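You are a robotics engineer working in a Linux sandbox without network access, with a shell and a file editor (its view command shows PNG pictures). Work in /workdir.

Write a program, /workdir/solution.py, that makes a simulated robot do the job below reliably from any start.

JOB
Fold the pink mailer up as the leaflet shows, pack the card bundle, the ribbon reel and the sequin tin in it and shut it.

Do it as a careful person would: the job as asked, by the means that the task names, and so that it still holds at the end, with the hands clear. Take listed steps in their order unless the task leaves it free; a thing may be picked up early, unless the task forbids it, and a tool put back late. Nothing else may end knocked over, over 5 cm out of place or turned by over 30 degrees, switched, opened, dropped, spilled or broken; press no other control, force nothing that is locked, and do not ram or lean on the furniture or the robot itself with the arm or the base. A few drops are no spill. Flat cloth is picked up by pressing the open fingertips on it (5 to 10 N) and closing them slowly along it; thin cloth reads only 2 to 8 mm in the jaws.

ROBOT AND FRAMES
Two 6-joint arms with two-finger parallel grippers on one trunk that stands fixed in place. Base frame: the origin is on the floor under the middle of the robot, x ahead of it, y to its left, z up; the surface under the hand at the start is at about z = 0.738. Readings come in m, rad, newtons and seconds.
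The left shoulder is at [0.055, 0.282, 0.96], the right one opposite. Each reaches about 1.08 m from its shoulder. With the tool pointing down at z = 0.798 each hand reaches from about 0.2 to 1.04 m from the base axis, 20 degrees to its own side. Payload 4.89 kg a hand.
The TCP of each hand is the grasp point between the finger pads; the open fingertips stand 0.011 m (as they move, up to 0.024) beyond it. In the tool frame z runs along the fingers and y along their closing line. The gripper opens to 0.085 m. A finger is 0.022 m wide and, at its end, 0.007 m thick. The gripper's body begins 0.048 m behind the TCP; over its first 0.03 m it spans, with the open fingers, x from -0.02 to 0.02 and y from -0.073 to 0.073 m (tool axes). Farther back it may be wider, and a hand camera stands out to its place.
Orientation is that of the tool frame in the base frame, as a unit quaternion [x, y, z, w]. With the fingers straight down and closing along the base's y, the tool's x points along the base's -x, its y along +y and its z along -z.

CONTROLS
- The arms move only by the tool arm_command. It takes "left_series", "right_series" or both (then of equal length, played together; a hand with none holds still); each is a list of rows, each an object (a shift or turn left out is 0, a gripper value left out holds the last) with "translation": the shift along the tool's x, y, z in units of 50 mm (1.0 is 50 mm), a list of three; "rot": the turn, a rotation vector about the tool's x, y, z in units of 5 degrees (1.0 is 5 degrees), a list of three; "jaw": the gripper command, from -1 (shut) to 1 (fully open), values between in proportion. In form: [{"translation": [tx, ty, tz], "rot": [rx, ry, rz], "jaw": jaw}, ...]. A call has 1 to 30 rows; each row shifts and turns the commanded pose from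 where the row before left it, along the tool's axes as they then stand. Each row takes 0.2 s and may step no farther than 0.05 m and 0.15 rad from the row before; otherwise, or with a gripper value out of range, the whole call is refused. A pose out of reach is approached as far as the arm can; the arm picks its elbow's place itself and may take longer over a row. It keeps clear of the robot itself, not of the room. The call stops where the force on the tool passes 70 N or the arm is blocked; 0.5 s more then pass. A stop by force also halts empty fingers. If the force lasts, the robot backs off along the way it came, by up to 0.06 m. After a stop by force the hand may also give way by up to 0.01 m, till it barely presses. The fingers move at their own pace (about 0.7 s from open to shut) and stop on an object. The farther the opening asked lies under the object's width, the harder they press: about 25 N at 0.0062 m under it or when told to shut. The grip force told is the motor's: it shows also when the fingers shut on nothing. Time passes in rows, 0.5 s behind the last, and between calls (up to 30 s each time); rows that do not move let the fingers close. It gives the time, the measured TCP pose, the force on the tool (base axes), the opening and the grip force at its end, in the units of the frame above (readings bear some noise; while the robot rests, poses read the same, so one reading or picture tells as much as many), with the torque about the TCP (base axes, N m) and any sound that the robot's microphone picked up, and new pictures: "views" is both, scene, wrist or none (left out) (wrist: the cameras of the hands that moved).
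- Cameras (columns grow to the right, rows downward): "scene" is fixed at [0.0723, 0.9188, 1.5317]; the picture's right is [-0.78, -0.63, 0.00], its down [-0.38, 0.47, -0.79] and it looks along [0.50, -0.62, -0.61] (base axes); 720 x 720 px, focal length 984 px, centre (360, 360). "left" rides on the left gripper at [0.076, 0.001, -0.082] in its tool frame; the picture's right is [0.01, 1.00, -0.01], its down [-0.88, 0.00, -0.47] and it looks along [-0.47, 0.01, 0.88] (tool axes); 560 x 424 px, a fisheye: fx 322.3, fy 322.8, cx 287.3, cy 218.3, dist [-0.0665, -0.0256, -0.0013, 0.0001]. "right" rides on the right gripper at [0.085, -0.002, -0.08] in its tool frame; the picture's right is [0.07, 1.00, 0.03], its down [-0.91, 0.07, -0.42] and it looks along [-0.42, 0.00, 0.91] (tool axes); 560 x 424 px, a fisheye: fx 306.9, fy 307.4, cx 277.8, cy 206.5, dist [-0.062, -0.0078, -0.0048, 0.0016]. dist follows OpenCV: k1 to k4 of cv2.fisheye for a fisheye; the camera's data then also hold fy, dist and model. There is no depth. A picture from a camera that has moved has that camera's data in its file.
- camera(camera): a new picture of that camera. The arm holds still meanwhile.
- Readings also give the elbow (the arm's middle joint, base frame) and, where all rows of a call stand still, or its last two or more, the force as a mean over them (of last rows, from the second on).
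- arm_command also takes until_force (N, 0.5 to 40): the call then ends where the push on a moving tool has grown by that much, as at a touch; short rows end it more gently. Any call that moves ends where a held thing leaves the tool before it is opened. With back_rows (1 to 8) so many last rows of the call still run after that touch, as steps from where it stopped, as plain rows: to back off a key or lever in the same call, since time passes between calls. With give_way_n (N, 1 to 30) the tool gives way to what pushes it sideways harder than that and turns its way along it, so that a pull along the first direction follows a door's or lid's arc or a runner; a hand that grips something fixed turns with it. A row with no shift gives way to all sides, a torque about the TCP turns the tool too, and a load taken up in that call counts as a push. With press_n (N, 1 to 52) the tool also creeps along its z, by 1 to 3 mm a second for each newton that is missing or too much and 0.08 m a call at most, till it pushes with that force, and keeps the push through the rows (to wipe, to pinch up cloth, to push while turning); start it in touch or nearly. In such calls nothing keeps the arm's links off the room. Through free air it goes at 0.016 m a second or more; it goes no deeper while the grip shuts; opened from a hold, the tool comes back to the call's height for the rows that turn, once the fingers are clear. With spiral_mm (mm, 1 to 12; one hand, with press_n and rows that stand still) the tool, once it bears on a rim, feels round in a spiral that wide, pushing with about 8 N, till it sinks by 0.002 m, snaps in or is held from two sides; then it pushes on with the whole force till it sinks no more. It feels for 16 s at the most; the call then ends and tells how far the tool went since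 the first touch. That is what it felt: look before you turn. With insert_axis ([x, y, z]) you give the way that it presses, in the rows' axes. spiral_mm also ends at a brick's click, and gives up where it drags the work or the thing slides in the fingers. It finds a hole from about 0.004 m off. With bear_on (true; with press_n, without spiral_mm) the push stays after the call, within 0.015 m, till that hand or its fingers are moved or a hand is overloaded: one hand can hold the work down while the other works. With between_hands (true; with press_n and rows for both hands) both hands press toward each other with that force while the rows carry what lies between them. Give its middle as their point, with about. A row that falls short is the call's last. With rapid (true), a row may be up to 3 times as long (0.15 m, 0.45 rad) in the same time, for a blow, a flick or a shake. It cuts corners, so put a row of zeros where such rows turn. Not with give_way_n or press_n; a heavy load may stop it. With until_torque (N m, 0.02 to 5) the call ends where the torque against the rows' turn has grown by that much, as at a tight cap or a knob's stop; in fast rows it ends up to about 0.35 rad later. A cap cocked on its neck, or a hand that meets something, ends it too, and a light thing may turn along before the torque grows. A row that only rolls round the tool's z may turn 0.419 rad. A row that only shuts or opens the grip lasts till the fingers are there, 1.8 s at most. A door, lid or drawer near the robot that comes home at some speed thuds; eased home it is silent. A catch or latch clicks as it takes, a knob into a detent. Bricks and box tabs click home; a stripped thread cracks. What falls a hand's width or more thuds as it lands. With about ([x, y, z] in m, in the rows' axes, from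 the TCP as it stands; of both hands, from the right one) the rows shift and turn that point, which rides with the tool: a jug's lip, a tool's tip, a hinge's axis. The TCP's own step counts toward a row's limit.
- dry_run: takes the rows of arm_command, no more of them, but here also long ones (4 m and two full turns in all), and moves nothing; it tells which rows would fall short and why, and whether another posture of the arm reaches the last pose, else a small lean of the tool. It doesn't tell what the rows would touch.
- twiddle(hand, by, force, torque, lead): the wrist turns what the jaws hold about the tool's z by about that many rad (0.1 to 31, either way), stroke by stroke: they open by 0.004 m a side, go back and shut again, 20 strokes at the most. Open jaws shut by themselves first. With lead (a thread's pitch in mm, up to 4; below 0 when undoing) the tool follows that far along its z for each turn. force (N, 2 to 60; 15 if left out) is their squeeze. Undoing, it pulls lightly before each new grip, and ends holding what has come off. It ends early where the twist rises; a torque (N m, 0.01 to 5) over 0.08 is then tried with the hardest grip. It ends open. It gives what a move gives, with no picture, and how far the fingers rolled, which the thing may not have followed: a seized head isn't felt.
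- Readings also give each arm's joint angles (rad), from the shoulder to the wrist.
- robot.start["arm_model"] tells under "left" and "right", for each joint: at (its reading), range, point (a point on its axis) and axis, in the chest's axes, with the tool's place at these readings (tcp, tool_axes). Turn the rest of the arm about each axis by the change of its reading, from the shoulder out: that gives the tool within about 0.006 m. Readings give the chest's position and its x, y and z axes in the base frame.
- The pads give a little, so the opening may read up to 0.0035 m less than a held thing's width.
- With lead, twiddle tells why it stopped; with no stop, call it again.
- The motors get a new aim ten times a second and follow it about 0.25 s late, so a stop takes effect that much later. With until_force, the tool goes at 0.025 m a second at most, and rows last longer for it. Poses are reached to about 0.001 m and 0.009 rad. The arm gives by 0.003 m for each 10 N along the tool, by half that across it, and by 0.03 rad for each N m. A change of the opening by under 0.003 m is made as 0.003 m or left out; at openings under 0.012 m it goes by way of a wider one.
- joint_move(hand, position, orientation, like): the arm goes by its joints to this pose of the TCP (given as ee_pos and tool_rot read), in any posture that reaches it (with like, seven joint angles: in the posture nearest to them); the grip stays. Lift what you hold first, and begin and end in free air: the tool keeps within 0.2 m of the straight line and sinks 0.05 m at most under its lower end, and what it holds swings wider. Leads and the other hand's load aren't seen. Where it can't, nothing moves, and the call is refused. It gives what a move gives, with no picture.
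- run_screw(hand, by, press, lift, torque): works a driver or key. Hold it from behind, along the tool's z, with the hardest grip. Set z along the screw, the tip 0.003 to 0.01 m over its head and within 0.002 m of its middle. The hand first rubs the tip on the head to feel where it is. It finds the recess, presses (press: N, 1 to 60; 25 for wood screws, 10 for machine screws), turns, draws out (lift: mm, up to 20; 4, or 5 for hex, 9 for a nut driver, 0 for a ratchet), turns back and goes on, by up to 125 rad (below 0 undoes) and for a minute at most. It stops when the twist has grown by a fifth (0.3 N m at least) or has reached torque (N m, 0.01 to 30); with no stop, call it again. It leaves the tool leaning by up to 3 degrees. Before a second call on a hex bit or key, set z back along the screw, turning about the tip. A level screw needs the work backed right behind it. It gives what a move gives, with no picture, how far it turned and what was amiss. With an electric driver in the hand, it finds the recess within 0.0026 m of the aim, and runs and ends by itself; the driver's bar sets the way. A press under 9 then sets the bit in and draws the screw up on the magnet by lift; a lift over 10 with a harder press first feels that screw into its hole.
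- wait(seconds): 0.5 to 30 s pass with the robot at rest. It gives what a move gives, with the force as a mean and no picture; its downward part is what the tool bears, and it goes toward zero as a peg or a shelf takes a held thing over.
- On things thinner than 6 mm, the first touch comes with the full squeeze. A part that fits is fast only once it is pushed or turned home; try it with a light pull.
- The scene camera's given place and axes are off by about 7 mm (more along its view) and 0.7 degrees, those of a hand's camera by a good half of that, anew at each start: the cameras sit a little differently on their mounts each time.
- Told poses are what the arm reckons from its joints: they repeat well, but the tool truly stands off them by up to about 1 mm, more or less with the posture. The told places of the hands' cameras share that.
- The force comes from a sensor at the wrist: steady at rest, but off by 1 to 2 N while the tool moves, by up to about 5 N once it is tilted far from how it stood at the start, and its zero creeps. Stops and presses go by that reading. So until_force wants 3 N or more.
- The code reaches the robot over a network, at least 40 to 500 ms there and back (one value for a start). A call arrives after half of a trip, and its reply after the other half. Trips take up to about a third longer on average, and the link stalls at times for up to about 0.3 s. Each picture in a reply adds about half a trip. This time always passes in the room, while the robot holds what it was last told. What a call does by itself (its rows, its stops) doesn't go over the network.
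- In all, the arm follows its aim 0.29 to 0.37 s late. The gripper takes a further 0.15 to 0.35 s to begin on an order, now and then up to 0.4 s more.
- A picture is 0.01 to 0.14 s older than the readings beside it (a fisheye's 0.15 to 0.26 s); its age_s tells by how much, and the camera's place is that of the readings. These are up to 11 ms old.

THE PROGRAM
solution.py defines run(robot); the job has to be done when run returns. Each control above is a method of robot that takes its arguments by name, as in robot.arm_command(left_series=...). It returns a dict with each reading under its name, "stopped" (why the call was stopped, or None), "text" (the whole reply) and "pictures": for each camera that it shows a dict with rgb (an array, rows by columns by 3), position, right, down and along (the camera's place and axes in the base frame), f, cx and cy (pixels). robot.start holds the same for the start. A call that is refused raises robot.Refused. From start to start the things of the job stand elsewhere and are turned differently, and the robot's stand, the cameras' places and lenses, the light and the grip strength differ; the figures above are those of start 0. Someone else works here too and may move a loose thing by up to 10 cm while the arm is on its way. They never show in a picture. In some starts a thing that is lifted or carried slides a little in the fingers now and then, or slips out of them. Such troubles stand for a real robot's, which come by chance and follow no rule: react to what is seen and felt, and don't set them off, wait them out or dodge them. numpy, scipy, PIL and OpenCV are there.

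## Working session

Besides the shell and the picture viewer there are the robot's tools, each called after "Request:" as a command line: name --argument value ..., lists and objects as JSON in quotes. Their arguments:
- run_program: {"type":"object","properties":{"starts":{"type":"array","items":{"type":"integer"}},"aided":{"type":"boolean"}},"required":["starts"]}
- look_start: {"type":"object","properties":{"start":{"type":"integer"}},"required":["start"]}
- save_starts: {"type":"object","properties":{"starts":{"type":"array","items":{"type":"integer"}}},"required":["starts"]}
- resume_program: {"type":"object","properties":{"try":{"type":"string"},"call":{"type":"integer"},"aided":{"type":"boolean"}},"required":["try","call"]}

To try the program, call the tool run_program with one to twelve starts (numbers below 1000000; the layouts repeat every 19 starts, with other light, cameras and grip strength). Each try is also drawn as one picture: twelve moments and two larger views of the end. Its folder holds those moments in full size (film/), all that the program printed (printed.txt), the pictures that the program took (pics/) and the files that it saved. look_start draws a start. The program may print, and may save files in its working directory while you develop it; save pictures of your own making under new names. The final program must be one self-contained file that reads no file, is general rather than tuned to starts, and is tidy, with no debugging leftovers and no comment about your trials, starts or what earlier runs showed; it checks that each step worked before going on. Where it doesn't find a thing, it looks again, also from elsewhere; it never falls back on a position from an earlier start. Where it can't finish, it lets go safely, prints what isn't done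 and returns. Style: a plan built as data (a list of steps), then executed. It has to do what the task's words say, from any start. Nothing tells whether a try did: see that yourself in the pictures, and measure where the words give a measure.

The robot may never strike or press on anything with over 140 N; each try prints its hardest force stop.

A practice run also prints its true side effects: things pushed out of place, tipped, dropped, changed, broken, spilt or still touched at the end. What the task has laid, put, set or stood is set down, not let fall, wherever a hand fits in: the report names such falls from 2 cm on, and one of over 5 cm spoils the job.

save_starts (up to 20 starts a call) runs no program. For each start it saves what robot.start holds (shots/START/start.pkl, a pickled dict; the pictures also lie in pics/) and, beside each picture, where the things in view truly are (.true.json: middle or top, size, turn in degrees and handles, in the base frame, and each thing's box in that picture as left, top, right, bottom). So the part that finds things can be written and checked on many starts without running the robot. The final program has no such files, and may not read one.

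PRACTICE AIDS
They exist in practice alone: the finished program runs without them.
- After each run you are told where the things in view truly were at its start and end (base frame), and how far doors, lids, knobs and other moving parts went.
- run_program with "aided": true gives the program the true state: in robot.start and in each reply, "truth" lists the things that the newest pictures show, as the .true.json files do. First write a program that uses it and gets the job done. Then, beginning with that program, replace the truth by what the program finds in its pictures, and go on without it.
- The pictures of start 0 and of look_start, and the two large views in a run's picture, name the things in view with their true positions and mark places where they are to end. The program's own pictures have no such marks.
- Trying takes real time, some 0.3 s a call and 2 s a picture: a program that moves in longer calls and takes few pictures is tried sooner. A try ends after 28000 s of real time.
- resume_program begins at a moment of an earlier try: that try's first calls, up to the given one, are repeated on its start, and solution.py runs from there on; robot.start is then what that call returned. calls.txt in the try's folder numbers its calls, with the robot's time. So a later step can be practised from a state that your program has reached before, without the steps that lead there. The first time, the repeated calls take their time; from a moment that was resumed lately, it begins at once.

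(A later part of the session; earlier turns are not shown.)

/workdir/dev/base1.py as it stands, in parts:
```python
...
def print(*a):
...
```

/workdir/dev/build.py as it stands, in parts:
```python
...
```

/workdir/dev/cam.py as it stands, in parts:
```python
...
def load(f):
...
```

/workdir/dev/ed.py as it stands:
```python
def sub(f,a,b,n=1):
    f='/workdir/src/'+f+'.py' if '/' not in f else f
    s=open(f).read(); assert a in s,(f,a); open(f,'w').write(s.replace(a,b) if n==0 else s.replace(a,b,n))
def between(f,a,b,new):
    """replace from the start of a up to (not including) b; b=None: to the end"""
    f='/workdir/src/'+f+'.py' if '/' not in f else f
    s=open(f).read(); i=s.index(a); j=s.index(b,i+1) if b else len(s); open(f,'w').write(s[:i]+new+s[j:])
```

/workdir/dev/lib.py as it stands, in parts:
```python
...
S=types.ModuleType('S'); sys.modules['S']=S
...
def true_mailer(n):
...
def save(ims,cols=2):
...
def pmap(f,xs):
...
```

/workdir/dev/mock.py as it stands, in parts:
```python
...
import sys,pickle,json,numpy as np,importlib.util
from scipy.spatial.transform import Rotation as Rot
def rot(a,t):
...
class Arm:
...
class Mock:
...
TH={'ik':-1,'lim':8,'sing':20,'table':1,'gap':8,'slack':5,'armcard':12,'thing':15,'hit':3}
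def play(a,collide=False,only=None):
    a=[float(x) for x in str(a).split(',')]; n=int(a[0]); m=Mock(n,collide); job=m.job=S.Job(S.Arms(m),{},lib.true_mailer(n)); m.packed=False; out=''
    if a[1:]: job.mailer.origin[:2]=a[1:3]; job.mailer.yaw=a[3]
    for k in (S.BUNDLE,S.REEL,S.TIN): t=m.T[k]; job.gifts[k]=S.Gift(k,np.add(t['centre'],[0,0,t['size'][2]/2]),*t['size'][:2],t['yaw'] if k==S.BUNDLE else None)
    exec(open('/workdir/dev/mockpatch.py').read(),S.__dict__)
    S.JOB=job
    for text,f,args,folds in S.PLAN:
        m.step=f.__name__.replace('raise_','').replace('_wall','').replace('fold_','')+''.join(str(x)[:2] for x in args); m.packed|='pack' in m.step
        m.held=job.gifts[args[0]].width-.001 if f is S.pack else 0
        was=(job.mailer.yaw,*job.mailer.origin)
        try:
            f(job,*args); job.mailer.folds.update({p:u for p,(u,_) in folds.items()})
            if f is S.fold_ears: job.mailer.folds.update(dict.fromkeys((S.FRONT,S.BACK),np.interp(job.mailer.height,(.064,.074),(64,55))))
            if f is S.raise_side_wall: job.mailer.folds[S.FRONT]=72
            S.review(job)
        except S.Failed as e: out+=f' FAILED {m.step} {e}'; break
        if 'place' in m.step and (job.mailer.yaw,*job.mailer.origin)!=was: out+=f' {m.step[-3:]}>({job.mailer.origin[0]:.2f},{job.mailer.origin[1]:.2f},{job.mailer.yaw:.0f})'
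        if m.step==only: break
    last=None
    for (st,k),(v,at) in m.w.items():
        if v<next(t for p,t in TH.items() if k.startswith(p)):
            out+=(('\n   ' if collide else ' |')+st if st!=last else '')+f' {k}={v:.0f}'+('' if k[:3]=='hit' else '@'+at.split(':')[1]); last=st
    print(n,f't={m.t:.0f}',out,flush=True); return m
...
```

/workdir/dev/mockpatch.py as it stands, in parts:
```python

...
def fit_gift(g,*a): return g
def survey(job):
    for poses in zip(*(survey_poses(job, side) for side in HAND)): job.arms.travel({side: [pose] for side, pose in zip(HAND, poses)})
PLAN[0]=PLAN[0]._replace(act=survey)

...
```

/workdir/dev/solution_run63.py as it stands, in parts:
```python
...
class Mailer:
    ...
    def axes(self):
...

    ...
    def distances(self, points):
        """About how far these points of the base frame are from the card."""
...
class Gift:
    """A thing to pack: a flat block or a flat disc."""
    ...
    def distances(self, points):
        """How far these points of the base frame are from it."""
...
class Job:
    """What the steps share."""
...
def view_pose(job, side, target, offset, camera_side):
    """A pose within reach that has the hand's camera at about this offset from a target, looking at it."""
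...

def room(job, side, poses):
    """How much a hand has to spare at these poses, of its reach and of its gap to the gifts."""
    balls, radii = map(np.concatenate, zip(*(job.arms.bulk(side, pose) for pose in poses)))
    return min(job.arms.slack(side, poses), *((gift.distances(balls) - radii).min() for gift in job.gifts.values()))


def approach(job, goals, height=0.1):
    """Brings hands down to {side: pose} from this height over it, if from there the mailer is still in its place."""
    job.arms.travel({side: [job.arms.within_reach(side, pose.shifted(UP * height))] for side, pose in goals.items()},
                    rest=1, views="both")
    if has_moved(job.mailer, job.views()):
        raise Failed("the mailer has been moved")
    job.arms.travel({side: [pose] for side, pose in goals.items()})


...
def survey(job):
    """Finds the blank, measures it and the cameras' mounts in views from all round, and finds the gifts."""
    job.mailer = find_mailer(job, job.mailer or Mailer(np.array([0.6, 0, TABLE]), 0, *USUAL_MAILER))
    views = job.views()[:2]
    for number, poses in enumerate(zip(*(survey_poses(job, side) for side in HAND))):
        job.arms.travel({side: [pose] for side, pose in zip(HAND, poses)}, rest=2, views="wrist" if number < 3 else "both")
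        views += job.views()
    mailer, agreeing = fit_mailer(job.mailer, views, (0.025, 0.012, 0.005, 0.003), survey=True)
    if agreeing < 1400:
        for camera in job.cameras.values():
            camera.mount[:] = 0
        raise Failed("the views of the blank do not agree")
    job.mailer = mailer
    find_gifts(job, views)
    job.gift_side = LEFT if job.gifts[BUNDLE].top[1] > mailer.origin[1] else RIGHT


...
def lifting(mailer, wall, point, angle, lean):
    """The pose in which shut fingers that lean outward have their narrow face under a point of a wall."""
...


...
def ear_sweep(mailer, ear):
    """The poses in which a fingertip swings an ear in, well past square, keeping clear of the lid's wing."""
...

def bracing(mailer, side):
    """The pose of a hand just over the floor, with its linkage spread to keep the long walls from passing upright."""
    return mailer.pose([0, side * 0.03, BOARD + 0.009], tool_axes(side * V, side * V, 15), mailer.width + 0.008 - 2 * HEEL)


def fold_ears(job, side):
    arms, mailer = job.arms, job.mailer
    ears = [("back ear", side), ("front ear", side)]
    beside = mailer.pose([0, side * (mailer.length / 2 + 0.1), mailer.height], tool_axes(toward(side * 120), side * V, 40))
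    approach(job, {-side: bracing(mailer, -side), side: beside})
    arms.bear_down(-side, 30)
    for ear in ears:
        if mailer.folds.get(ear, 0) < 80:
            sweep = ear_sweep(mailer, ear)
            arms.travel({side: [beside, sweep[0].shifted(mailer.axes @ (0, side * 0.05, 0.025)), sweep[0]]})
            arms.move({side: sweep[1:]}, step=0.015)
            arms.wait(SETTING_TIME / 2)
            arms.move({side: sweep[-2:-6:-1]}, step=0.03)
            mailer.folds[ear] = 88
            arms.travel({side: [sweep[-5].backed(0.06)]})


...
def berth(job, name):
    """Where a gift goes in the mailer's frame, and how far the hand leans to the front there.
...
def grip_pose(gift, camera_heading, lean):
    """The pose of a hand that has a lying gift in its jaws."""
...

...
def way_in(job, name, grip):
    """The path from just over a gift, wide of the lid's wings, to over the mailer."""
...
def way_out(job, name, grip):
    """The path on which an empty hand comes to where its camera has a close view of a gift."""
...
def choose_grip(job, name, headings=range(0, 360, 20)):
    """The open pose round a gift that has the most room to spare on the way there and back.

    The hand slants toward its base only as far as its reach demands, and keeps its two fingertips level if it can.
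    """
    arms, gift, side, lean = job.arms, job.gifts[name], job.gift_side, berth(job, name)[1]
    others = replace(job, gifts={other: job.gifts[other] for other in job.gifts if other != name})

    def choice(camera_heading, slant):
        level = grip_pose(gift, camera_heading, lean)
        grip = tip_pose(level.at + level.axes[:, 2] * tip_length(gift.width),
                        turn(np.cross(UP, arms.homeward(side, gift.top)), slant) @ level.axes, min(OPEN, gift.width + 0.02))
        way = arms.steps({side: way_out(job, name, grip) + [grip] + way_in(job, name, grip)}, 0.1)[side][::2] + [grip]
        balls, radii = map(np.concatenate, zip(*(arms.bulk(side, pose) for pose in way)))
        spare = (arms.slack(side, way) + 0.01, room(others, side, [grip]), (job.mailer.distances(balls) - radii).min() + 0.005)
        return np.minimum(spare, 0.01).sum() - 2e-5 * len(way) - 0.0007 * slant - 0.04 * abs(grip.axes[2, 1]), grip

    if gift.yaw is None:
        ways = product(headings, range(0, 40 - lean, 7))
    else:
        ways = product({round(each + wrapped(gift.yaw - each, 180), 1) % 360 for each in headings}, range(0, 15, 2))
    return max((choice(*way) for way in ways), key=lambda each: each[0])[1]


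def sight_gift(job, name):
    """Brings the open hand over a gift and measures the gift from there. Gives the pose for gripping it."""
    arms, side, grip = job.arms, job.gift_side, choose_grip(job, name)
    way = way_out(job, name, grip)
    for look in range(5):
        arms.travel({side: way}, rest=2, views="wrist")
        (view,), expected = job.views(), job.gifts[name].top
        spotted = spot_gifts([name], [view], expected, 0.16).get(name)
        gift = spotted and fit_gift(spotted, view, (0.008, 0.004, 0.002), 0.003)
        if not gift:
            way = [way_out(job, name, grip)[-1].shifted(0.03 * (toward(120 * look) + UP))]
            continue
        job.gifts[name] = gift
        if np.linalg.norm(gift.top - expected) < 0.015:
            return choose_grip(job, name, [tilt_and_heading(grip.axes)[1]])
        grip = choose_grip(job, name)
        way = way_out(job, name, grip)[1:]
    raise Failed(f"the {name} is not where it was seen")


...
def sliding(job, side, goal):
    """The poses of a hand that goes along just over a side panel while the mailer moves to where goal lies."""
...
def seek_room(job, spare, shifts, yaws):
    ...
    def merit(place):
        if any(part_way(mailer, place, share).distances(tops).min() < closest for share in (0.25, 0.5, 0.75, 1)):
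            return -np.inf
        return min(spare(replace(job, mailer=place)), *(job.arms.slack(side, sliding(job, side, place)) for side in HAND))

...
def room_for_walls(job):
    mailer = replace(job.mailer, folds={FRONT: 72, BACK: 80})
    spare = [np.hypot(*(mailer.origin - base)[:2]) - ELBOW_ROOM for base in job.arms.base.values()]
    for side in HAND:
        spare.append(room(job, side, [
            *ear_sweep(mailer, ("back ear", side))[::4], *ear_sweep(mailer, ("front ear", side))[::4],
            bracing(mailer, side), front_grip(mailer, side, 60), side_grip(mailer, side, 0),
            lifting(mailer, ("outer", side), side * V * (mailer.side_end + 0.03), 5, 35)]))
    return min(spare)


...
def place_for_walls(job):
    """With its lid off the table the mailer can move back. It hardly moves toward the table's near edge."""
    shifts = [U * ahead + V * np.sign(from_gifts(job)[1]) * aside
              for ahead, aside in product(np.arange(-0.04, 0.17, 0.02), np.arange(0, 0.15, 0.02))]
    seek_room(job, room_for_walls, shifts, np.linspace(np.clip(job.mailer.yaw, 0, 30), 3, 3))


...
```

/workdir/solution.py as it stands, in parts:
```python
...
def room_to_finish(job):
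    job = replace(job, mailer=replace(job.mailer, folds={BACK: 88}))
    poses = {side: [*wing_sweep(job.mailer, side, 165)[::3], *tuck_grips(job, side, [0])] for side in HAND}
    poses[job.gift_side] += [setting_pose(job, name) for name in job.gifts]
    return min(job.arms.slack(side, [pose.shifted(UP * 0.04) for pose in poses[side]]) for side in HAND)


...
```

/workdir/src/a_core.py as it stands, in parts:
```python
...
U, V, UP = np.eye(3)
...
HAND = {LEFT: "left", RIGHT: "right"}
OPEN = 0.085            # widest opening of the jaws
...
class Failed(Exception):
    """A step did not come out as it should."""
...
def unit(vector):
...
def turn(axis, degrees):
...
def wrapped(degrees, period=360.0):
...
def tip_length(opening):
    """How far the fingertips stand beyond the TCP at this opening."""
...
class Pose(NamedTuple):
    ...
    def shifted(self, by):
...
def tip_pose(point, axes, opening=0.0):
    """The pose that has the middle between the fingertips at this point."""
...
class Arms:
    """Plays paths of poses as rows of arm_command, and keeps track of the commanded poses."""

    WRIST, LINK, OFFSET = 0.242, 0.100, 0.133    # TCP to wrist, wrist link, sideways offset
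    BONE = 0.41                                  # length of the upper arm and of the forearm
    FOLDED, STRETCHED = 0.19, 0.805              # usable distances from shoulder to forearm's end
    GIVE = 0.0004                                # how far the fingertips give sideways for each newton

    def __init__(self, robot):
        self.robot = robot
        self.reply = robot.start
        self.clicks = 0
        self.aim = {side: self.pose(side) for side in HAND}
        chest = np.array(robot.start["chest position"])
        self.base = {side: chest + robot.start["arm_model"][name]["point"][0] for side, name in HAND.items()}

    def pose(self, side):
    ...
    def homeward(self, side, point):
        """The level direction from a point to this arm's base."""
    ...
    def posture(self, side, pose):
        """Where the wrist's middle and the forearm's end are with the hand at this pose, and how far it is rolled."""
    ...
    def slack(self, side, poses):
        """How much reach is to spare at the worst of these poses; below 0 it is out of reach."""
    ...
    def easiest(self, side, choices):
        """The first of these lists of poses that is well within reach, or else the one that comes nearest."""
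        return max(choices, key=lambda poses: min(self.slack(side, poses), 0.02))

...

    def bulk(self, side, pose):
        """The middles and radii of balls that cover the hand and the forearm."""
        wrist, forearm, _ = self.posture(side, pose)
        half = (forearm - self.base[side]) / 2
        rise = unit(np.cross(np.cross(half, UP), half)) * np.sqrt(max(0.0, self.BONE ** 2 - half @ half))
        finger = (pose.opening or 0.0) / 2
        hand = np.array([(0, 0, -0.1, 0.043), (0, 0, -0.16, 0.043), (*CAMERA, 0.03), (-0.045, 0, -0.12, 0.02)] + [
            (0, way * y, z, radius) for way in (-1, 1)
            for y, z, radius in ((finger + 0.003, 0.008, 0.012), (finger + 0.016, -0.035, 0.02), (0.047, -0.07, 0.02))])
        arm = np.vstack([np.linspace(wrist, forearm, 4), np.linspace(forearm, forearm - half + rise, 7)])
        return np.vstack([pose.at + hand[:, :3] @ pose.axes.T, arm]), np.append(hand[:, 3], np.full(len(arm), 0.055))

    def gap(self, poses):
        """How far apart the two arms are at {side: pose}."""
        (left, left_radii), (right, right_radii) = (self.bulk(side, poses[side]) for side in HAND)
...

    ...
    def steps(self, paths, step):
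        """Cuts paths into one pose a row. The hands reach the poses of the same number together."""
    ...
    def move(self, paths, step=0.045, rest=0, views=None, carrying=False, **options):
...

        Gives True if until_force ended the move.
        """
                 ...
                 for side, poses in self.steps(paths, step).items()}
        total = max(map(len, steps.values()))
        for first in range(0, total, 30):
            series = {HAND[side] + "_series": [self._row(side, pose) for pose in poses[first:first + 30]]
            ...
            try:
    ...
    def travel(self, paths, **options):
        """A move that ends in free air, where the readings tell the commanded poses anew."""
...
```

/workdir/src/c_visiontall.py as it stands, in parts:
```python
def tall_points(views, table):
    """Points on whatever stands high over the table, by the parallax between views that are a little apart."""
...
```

```bash
cd /workdir && python3 - <<'E'
import sys; sys.path.insert(0,'dev')
from ed import *
sub('a_core','from scipy.spatial.transform','from scipy.spatial.distance import cdist\nfrom scipy.spatial.transform')
sub('a_core','''        self.clicks = 0
''','''        self.clicks = 0
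        self.obstacles = np.zeros((0, 3))    # points on the tall things that stand near the work
''')
sub('a_core','''        """The first of these lists of poses that is well within reach, or else the one that comes nearest."""
        return max(choices, key=lambda poses: min(self.slack(side, poses), 0.02))''','''        """The first of these lists of poses that is well within reach and clear, or else the one that comes nearest."""
        return max(choices, key=lambda poses: min(self.slack(side, poses), 0.02) + min(self.clearance(side, poses), 0.02) / 2)''')
sub('a_core','''    def gap(self, poses):''','''    def swept(self, side, poses):
        """As bulk, for all of these poses."""
        return map(np.concatenate, zip(*(self.bulk(side, pose) for pose in poses)))

    def clearance(self, side, poses):
        """How far an arm stays from the obstacles at these poses."""
        balls, radii = self.swept(side, poses)
        return (cdist(self.obstacles, balls) - radii).min(initial=np.inf)

    def gap(self, poses):''')
between('d_moves','def room(','def approach','''def room(job, side, poses):
    """How much a hand has to spare at these poses, of its reach and of its gap to the obstacles and the gifts."""
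    balls, radii = job.arms.swept(side, poses)
    return min(job.arms.slack(side, poses), job.arms.clearance(side, poses),
               *((gift.distances(balls) - radii).min() for gift in job.gifts.values()))


''')
sub('d_moves','def survey(job):','''def find_obstacles(job):
    """Looks down on both sides of the mailer, from the corners of a small square, for what is in the arms' way."""
    arms, origin, views = job.arms, job.mailer.origin, []
    poses = {side: view_pose(job, side, origin + (0.12, side * 0.44, 0), 0.6 * UP, side * V) for side in HAND}
    for back, inward in product((0, 0.04), repeat=2):
        arms.travel({side: [pose.shifted(-back * U - inward * side * V)] for side, pose in poses.items()}, rest=2, views="wrist")
        views.append(job.views())
    arms.obstacles = np.vstack([tall_points(of_hand, origin[2]) for of_hand in zip(*views)])


def survey(job):''')
sub('d_moves','''    """Finds the blank, measures it and the cameras' mounts in views from all round, and finds the gifts."""''','''    """Finds the blank and what stands near it, measures it and the cameras' mounts from all round, and finds the gifts."""''')
sub('d_moves','''    views = job.views()[:2]
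''','''    views = job.views()[:2]
    find_obstacles(job)
''')
between('f_pack','    The hand slants toward its base','def sight_gift','''    The hand slants toward its base, or inward of that, only as far as its reach and the obstacles demand,
    and keeps its two fingertips level if it can.
    """
    arms, gift, side, lean = job.arms, job.gifts[name], job.gift_side, berth(job, name)[1]
    others = replace(job, gifts={other: job.gifts[other] for other in job.gifts if other != name})

    def choice(camera_heading, slant, inward):
        level, slant_to = grip_pose(gift, camera_heading, lean), turn(UP, side * inward) @ arms.homeward(side, gift.top)
        grip = tip_pose(level.at + level.axes[:, 2] * tip_length(gift.width),
                        turn(np.cross(UP, slant_to), slant) @ level.axes, min(OPEN, gift.width + 0.02))
        way = arms.steps({side: way_out(job, name, grip) + [grip] + way_in(job, name, grip)}, 0.1)[side][::2] + [grip]
        balls, radii = arms.swept(side, way)
        spare = (arms.slack(side, way) + 0.01, room(others, side, [grip]), (job.mailer.distances(balls) - radii).min() + 0.005,
                 arms.clearance(side, way) / 2)
        return np.minimum(spare, 0.01).sum() - 2e-5 * (len(way) + inward) - 0.0007 * slant - 0.04 * abs(grip.axes[2, 1]), grip

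    if gift.yaw is None:
        slants = range(0, 40 - lean, 7)
    else:
        headings, slants = {round(each + wrapped(gift.yaw - each, 180), 1) % 360 for each in headings}, range(0, 15, 2)
    return max((choice(*way) for way in product(headings, slants, (0, 50))), key=lambda each: each[0])[1]


''')
sub('/workdir/dev/mockpatch.py','def survey(job):\n','def tall_points(v,t): return OBST\ndef survey(job):\n    find_obstacles(job)\n')
sub('/workdir/dev/mock.py','    S.JOB=job\n','    S.JOB=job; S.OBST=getattr(S,"OBST",np.zeros((0,3)))\n')
E
cat > dev/haz.py <<'E'
"""haz.py [layouts]: mock runs with a made-up bottle at the worst place of the clutter row"""
import sys; sys.path.insert(0,'/workdir/dev')
import mock
from lib import *
from scipy.spatial.distance import cdist
_solve=mock.Arm.solve
def bottle(x,y,z,yaw):
    P=[(a*np.cos(t),b*np.sin(t),h) for a,b,h in((.045,.029,.08),(.045,.029,.11),(.04,.027,.14),(.025,.02,.17),(.015,.015,.2)) for t in np.arange(0,6.28,.6)]
    P+=[(u,v,h) for u in np.linspace(-.055,.045,7) for v in(-.012,.012) for h in(.24,.27)]
    return np.array(P)@S.turn(S.UP,yaw).T+(x,y,z)
CASES={'18':(18,.6,-.472),'0':(0,.685,-.416),'1':(1,.82,-.37),'3':(3,.744,-.431),'4':(4,.661,-.274),'12':(12,.697,-.345),'10':(10,.527,-.47),'14':(14,.6,-.3),
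 '2':(2,.66,-.36),'5':(5,.8,-.33),'7':(7,.76,-.17),'8':(8,.48,-.5),'13':(13,.6,-.44),'15':(15,.48,-.48),'16':(16,.72,-.36),'17':(17,.66,-.34),'6':(6,.8,-.37),'9':(9,.6,-.38),'11':(11,.42,-.47)}
def go(c):
    n,x,y=CASES[c]; rec=[]; S.OBST=B=bottle(x,y,true_mailer(n).origin[2],-44+n*50*(n!=18))
    def solve(s):
        e=_solve(s); r=S.JOB.arms.robot; rec.append((r.at,(cdist(B,s.S[:,:3])-s.S[:,3]).min())); return e
    mock.Arm.solve=solve; mock.TH['thing']=-99
    mock.play(n); w={}
    for at,d in rec: w[at]=min(w.get(at,9),d)
    print('   BOTTLE',n,*[f'{k}={d*1000:.0f}' for k,d in w.items() if d<.02],flush=True)
if __name__=='__main__': pmap(go,sys.argv[1:] or list(CASES))
E
python3 dev/st.py '065_*' left; python3 -c "
import cv2; im=cv2.imread('/tmp/a.png'); cv2.imwrite('/tmp/b.png',cv2.resize(im,None,fx=.8,fy=.8,interpolation=cv2.INTER_AREA))"
time python3 dev/haz.py 2>&1 | cut -c1-220
```

```text
   slant sequin tin 21 2 [ 0.8  -0.2   0.76]
0 t=507 
   BOTTLE 0
18 t=536  ors>(0.53,0.15,3)
   BOTTLE 18 back:10=18 back:12=17
   slant card bundle 2 10 [ 0.94 -0.1   0.75]
1 t=503  |packca slackr=2@7
   BOTTLE 1
3 t=540  ors>(0.62,0.18,16) lid>(0.62,0.18,12)
   BOTTLE 3
4 t=522  ors>(0.59,0.30,3)
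   BOTTLE 4 ears-1:4=12 ears-1:9=-10 ears-1:10=17 ears-1:R=17 side-1:9=11 side-1:13=16 side-1:14=13 side-1:17=14
   slant sequin tin 21 3 [ 0.8  -0.17  0.76]
12 t=528  ank>(0.57,0.20,4)
   BOTTLE 12 packca:10=8 packse:7=15 packse:10=15
10 t=548  ank>(0.44,0.12,-5) ors>(0.58,0.22,0)
   BOTTLE 10
14 t=573  ank>(0.40,0.33,0) ors>(0.56,0.45,0) lid>(0.57,0.35,0) |front slackr=-0@6 |ears1 slackr=-7@4 |roll_side-1 limr=2@19 slackr=-12@19 |roll_side1 slackr=1@R |packca slackr=-7@10
   BOTTLE 14 packse:7=16
   slant sequin tin 14 1 [ 0.71 -0.23  0.75]
2 t=556  ors>(0.67,0.31,0) lid>(0.69,0.26,0)
   BOTTLE 2 packca:7=17 packri:7=18 packse:7=16 packse:10=16
5 t=547  ors>(0.66,0.31,16) lid>(0.66,0.29,12) |shut_lid armcardl=11@28
   BOTTLE 5 packse:7=18
   slant card bundle 14 3 [0.8  0.03 0.77]
   slant ribbon reel 7 0 [0.88 0.08 0.77]
   slant sequin tin 28 5 [0.94 0.1  0.77]
7 t=546  ors>(0.61,0.38,3) lid>(0.68,0.30,3) |packca slackr=-7@10 |packse slackr=1@23
   BOTTLE 7 ears-1:9=15 packri:7=11 packri:10=-10 packse:7=-33 packse:10=-42 wing-1:4=16 wing-1:6=14
8 t=544  ors>(0.53,0.15,11) |packse slackr=-1@7 |shut_lid armcardl=11@28
   BOTTLE 8
13 t=545  ank>(0.54,0.16,9) ors>(0.58,0.24,6)
   BOTTLE 13
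15 t=534  ors>(0.64,0.17,3)
   BOTTLE 15
   slant sequin tin 7 1 [ 0.78 -0.16  0.77]
16 t=564  ank>(0.51,0.20,13) ors>(0.65,0.32,13) lid>(0.65,0.30,12)
   BOTTLE 16 packse:7=14 packse:10=14
   slant sequin tin 28 2 [ 0.73 -0.24  0.77]
17 t=564  ank>(0.65,0.26,-5) ors>(0.61,0.38,0) lid>(0.62,0.30,0) |survey slackr=5@1 |wing1 slackr=5@4 |tuck slackr=5@4
   BOTTLE 17 packse:7=16
6 t=553  ors>(0.72,0.28,3) lid>(0.73,0.22,3)
   BOTTLE 6
9 t=561  ank>(0.52,0.18,-5) ors>(0.60,0.32,0) lid>(0.60,0.30,0)
   BOTTLE 9 packca:7=14 packca:10=14
   slant sequin tin 7 2 [ 0.46 -0.29  0.77]
11 t=568  ank>(0.53,0.12,-5) ors>(0.61,0.20,3)
   BOTTLE 11 packse:10=-2
real	3m19.887s
user	6m27.071s
sys	0m0.179s
```

View /tmp/b.png

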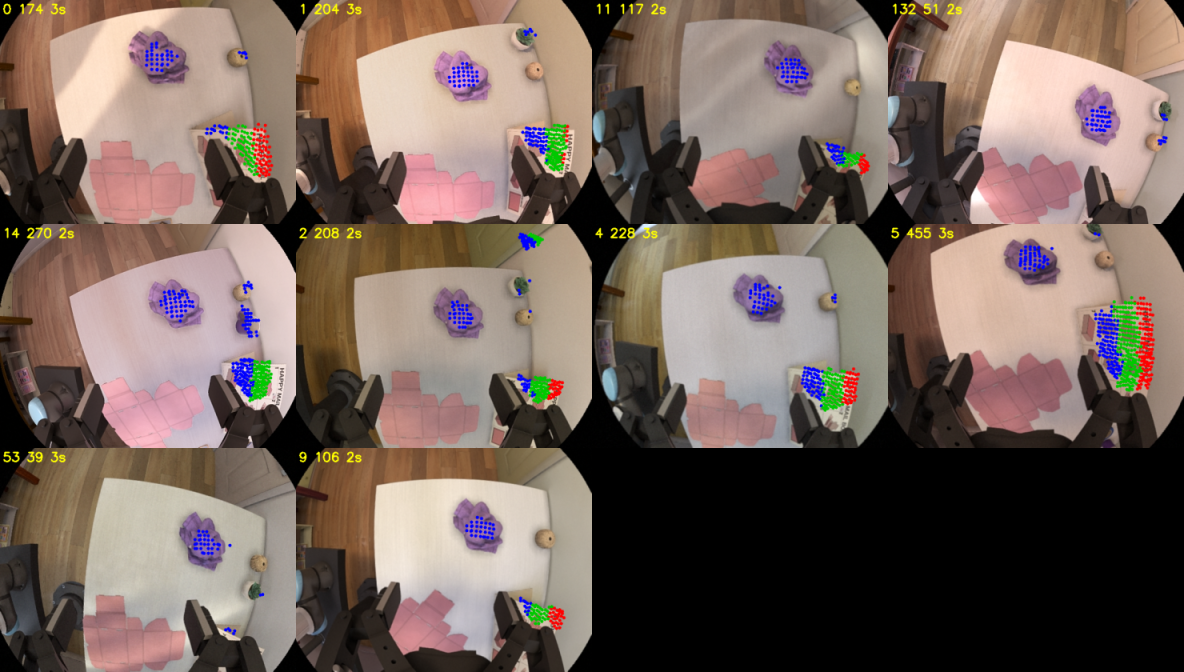

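```bash
cd /workdir && python3 - <<'E'
import sys; sys.path.insert(0,'dev')
from ed import *
sub('e_fold','def bracing(','''def before_ear(mailer, ear):
    """The pose from which a fingertip comes in behind an ear."""
    return ear_sweep(mailer, ear)[0].shifted(mailer.axes @ (0, ear[1] * 0.05, 0.025))


def bracing(''')
sub('e_fold','sweep[0].shifted(mailer.axes @ (0, side * 0.05, 0.025))','before_ear(mailer, ear)')
sub('g_place','''mailer.side_end + 0.03), 5, 35)]))
''','''mailer.side_end + 0.03), 5, 35)]))
        spare.append(job.arms.clearance(side, [before_ear(mailer, (kind, side)) for kind in ("back ear", "front ear")]))
''')
sub('a_core','''        total = max(map(len, steps.values()))
''','''        if any(self.clearance(side, poses) < -self.MARGIN for side, poses in steps.items()):
            raise Failed("something stands in the arm's way")
        total = max(map(len, steps.values()))
''')
sub('a_core','''    GIVE = 0.0004 ''','''    MARGIN = 0.03                                # by how much the arm's bulk and the obstacles are overstated at most
    GIVE = 0.0004 ''')
sub('f_pack','0.1)[side][::2] + [grip]','0.1)[side][::2] + [grip]')
sub('/workdir/dev/haz.py','''    def solve(s):''','''    if os.environ.get('REAL'): S.OBST=B=np.vstack([pickle.load(open(f'/tmp/st_{h}.pkl','rb'))[{18:132,15:53}.get(n,n)] for h in('left','right')])
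    def solve(s):''')
E
REAL=1 python3 dev/haz.py 18 0 1 2 5 9 11 14 15 4 2>&1 | cut -c1-220; python3 dev/haz.py 4 7 11 3 2>&1 | cut -c1-220
```

```text
0 t=505 
   BOTTLE 0
18 t=536  ors>(0.53,0.15,3)
   BOTTLE 18 back:10=11 back:12=11
   slant card bundle 2 -10 [ 0.94 -0.1   0.75]
1 t=507  |packca slackr=5@7
   BOTTLE 1
2 t=547  ors>(0.73,0.23,2) lid>(0.73,0.21,2)
   BOTTLE 2
5 t=546  ors>(0.66,0.27,28) lid>(0.66,0.27,12) |shut_lid armcardl=11@28
   BOTTLE 5
11 t=551  ank>(0.53,0.12,-5) ors>(0.57,0.20,0)
   BOTTLE 11
9 t=561  ank>(0.52,0.18,-5) ors>(0.60,0.32,0) lid>(0.60,0.30,0)
   BOTTLE 9
15 t=514 
   BOTTLE 15
14 t=564  ank>(0.40,0.33,0) ors>(0.56,0.43,3) lid>(0.57,0.33,3) |ears1 slackr=2@4 |roll_side-1 slackr=3@R
   BOTTLE 14 ears1:4=10 ears1:9=-1 ears1:10=4 side1:9=-23 side1:13=-23 side1:14=-20 side1:17=4 roll_side1:16=1 roll_side1:17=3
4 t=522  ors>(0.59,0.30,3)
   BOTTLE 4 side1:9=13
   slant card bundle 14 3 [0.8  0.03 0.77]
   slant ribbon reel 7 0 [0.88 0.08 0.77]
7 t=411  ors>(0.61,0.38,3) lid>(0.68,0.30,3) FAILED packse something stands in the arm's way |packca slackr=-7@10 |packse slackr=4@7
   BOTTLE 7 ears-1:9=15 packri:7=11 packri:10=-10 packse:7=-14
4 t=523  ors>(0.59,0.32,0)
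   BOTTLE 4 ears-1:9=5
   slant sequin tin 7 2 [ 0.46 -0.29  0.77]
11 t=568  ank>(0.53,0.12,-5) ors>(0.61,0.20,3)
   BOTTLE 11 packse:10=-2
3 t=540  ors>(0.62,0.18,16) lid>(0.62,0.18,12)
   BOTTLE 3
```

```bash
cd /workdir && cat > /tmp/f.py <<'E'
import sys; sys.path.insert(0,'/workdir/dev')
import mock
from lib import *
from dataclasses import replace
n=14; m=mock.Mock(n); job=S.Job(S.Arms(m),{},true_mailer(n))
for k in S.GIFTS: t=m.T[k]; job.gifts[k]=S.Gift(k,np.add(t['centre'],[0,0,t['size'][2]/2]),*t['size'][:2],t['yaw'] if k==S.BUNDLE else None)
B=np.vstack([pickle.load(open(f'/tmp/st_{h}.pkl','rb'))[n] for h in('left','right')])
c=B[(B[:,1]>.6)&(B[:,0]<.7)]; print(c.min(0),c.max(0),job.mailer.origin)
for y in (.39,.41,.43,.45):
  for yaw in (0,8,16):
    o=f'y={y} yaw={yaw}'
    for x in (.52,.56,.6,.64):
        j=replace(job,mailer=replace(job.mailer,origin=np.array([x,y,job.mailer.origin[2]]),yaw=yaw))
        job.arms.obstacles=B[:0]; a=S.room_for_walls(j); job.arms.obstacles=B
        mm=j.mailer; b=job.arms.clearance(1,[S.lifting(mm,('outer',1),S.V*(mm.side_end+.03),5,35)])
        o+=f' | {a*1000:.0f} {b*1000:.0f}'
    print(o)
ims=[cam.load(f)['rgb'] for f in sorted(glob.glob('/workdir/runs/064_start128/pics/*left.png'))]
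print(len(ims),sorted(os.listdir('/workdir/runs/064_start128/film')))
fs=sorted(glob.glob('/workdir/runs/064_start128/pics/*scene.png'))
save([cv2.resize(cam.load(f)['rgb'],None,fx=.5,fy=.5,interpolation=cv2.INTER_AREA) for f in fs[15:18]],3)
E
python3 /tmp/f.py
```

```text
[0.54  0.72  0.825] [0.645 0.825 0.885] [0.395  0.271  0.7487]
y=0.39 yaw=0 | -68 -5 | -23 -32 | -2 -39 | -7 -14
y=0.39 yaw=8 | -84 28 | -36 4 | 9 -25 | -16 -34
y=0.39 yaw=16 | -89 69 | -41 35 | -1 10 | -26 -15
y=0.41 yaw=0 | -62 -7 | -18 -34 | 2 -30 | -22 -32
y=0.41 yaw=8 | -81 21 | -34 1 | -7 -37 | -31 -30
y=0.41 yaw=16 | -90 58 | -41 27 | -17 3 | -42 -30
y=0.43 yaw=0 | -55 -8 | -12 -36 | -14 -32 | -38 -36
y=0.43 yaw=8 | -76 8 | -30 -1 | -23 -34 | -47 -29
y=0.43 yaw=16 | -88 49 | -40 14 | -33 1 | -57 -32
y=0.45 yaw=0 | -46 -8 | -8 -36 | -31 -39 | -55 -32
y=0.45 yaw=8 | -69 2 | -25 -12 | -39 -37 | -63 -35
y=0.45 yaw=16 | -84 46 | -37 7 | -49 -15 | -73 -31
48 ['00_0s.png', '01_55s.png', '02_129s.png', '03_192s.png', '04_309s.png', '05_370s.png', '06_465s.png', '07_513s.png', '08_604s.png', '09_657s.png', '10_699s.png', '11_727s.png']
```

View /tmp/a.png

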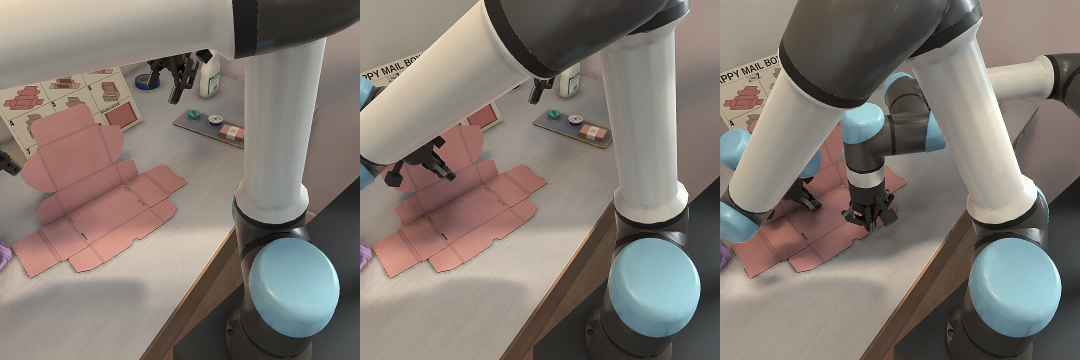

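```bash
cd /workdir && python3 - <<'E'
import sys; sys.path.insert(0,'dev')
from ed import *
between('a_core','    def bulk(self','        finger = ','''    def links(self, side, pose):
        """Points along the middle of the wrist and the forearm."""
        wrist, forearm, _ = self.posture(side, pose)
        half = (forearm - self.base[side]) / 2
        rise = unit(np.cross(np.cross(half, UP), half)) * np.sqrt(max(0.0, self.BONE ** 2 - half @ half))
        return np.vstack([np.linspace(wrist, forearm, 4), np.linspace(forearm, forearm - half + rise, 7)])

    def bulk(self, side, pose):
        """The middles and radii of balls that cover the hand and the forearm."""
''')
sub('a_core','        finger = (pose.opening or 0.0) / 2\n','        arm, finger = self.links(side, pose), (pose.opening or 0.0) / 2\n')
sub('a_core','''        arm = np.vstack([np.linspace(wrist, forearm, 4), np.linspace(forearm, forearm - half + rise, 7)])
''','')
between('a_core','    MARGIN = ','    GIVE','''    CORE = 0.025                                 # an obstacle this near to the middle of a link is surely hit
''')
sub('a_core','''        if any(self.clearance(side, poses) < -self.MARGIN for side, poses in steps.items()):
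''','''        links = np.vstack([self.links(side, pose) for side, poses in steps.items() for pose in poses])
        if (cdist(self.obstacles, links) < self.CORE).any():
''')
sub('g_place','''        return min(spare(replace(job, mailer=place)), *(job.arms.slack(side, sliding(job, side, place)) for side in HAND))''',
'''        return min(spare(replace(job, mailer=place)), *place.distances(job.arms.obstacles),
                   *(job.arms.slack(side, sliding(job, side, place)) for side in HAND))''')
sub('g_place','np.arange(-0.04, 0.17, 0.02)','np.arange(-0.04, 0.21, 0.02)')
sub('g_place','shifts, np.linspace(np.clip(job.mailer.yaw, 0, 30), 3, 3))','shifts, [*np.linspace(np.clip(job.mailer.yaw, 0, 30), 3, 3), 15])')
E
grep -n "def distances" -A14 src/b_mailer.py | head -18
REAL=1 python3 dev/haz.py 14 4 18 9 2>&1 | cut -c1-220; python3 dev/mock.py 2>&1 | grep -v slant | cut -c1-170
```

```text
138:    def distances(self, points):
139-        """About how far these points of the base frame are from the card."""
140-        each = []
141-        for panel in PANELS:
142-            (axes, shift), corners = self.placing(panel), self.outline(panel)
143-            flat = (self.local(points) - shift) @ axes
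144-            each.append(np.linalg.norm(flat - np.clip(flat, corners.min(axis=0), corners.max(axis=0)), axis=-1))
145-        return np.min(each, axis=0)
146-
147-    def pose(self, point, axes, opening=0.0):
148-        """As tip_pose, for a point and axes in the mailer's frame."""
149-        return tip_pose(self.world(point), self.axes @ axes, opening)
150-
151-
152-USUAL_MAILER = 0.196, 0.121, 0.07
--
167:    def distances(self, points):
168-        """How far these points of the base frame are from it."""
4 t=540  ors>(0.61,0.34,15) lid>(0.60,0.32,12)
   BOTTLE 4
14 t=561  ank>(0.40,0.33,0) ors>(0.59,0.33,15) lid>(0.59,0.33,12)
   BOTTLE 14
18 t=536  ors>(0.53,0.15,3)
   BOTTLE 18 back:10=11 back:12=11
9 t=561  ank>(0.52,0.18,-5) ors>(0.60,0.32,0) lid>(0.60,0.30,0)
   BOTTLE 9
0 t=505 
1 t=507  |packca slackr=5@7
2 t=547  ors>(0.73,0.23,2) lid>(0.73,0.21,2)
3 t=538  ors>(0.62,0.12,16) lid>(0.62,0.12,12) |ears-1 thingribb=11@9
5 t=546  ors>(0.66,0.27,28) lid>(0.66,0.27,12) |ears-1 thingcard=8@10 |shut_lid armcardl=11@28
4 t=538  ors>(0.61,0.30,3) lid>(0.61,0.30,0) |ears1 thingleaf=-3@9 |ears-1 thingsucc=2@10 |wing1 thingleaf=-5@4
7 t=545  ors>(0.61,0.38,3) lid>(0.68,0.30,3) |packca slackr=-7@10 |packse slackr=1@23
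6 t=553  ors>(0.72,0.28,3) lid>(0.73,0.22,3)
8 t=536  ors>(0.51,0.07,11) |packse slackr=-1@7 |shut_lid armcardl=11@28
9 t=561  ank>(0.52,0.18,-5) ors>(0.60,0.32,0) lid>(0.60,0.30,0)
10 t=553  ank>(0.44,0.12,-5) ors>(0.54,0.16,15) lid>(0.54,0.16,12)
12 t=528  ank>(0.57,0.20,4) |ears-1 thingcard=14@9
11 t=565  ank>(0.53,0.12,-5) ors>(0.55,0.16,15) lid>(0.55,0.16,12)
13 t=559  ank>(0.54,0.16,9) ors>(0.58,0.16,15) lid>(0.58,0.16,12)
15 t=514  |ears-1 thingsequ=3@9 thinggift=9@9
14 t=564  ank>(0.40,0.33,0) ors>(0.59,0.39,3) lid>(0.60,0.31,3) |side-1 thingcard=15@9
17 t=558  ank>(0.65,0.26,-5) ors>(0.65,0.28,15) lid>(0.65,0.28,12) |survey slackr=5@1
16 t=563  ank>(0.51,0.20,13) ors>(0.63,0.32,15) lid>(0.63,0.30,12)
18 t=549  ors>(0.53,0.07,15) lid>(0.53,0.07,12) |ears-1 thingribb=13@9
```

```bash
cd /workdir && python3 - <<'E'
import sys; sys.path.insert(0,'dev')
from ed import *
sub('g_place','    return min(job.arms.slack(side, [pose.shifted(UP * 0.04) for pose in poses[side]]) for side in HAND)','    return min(room(replace(job, gifts={}), side, [pose.shifted(UP * 0.04) for pose in poses[side]]) for side in HAND)')
E
REAL=1 python3 dev/haz.py 14 18 2>&1 | cut -c1-200; python3 dev/build.py final && python3 -m pyflakes solution.py 2>&1 | head; awk 'length>135' solution.py | wc -l; cp solution.py dev/solution_run66.py
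```

```text
18 t=536  ors>(0.53,0.15,3)
   BOTTLE 18 back:10=11 back:12=11
14 t=561  ank>(0.40,0.33,0) ors>(0.59,0.33,15) lid>(0.59,0.33,12)
   BOTTLE 14
python3.13: No module named pyflakes
1
```

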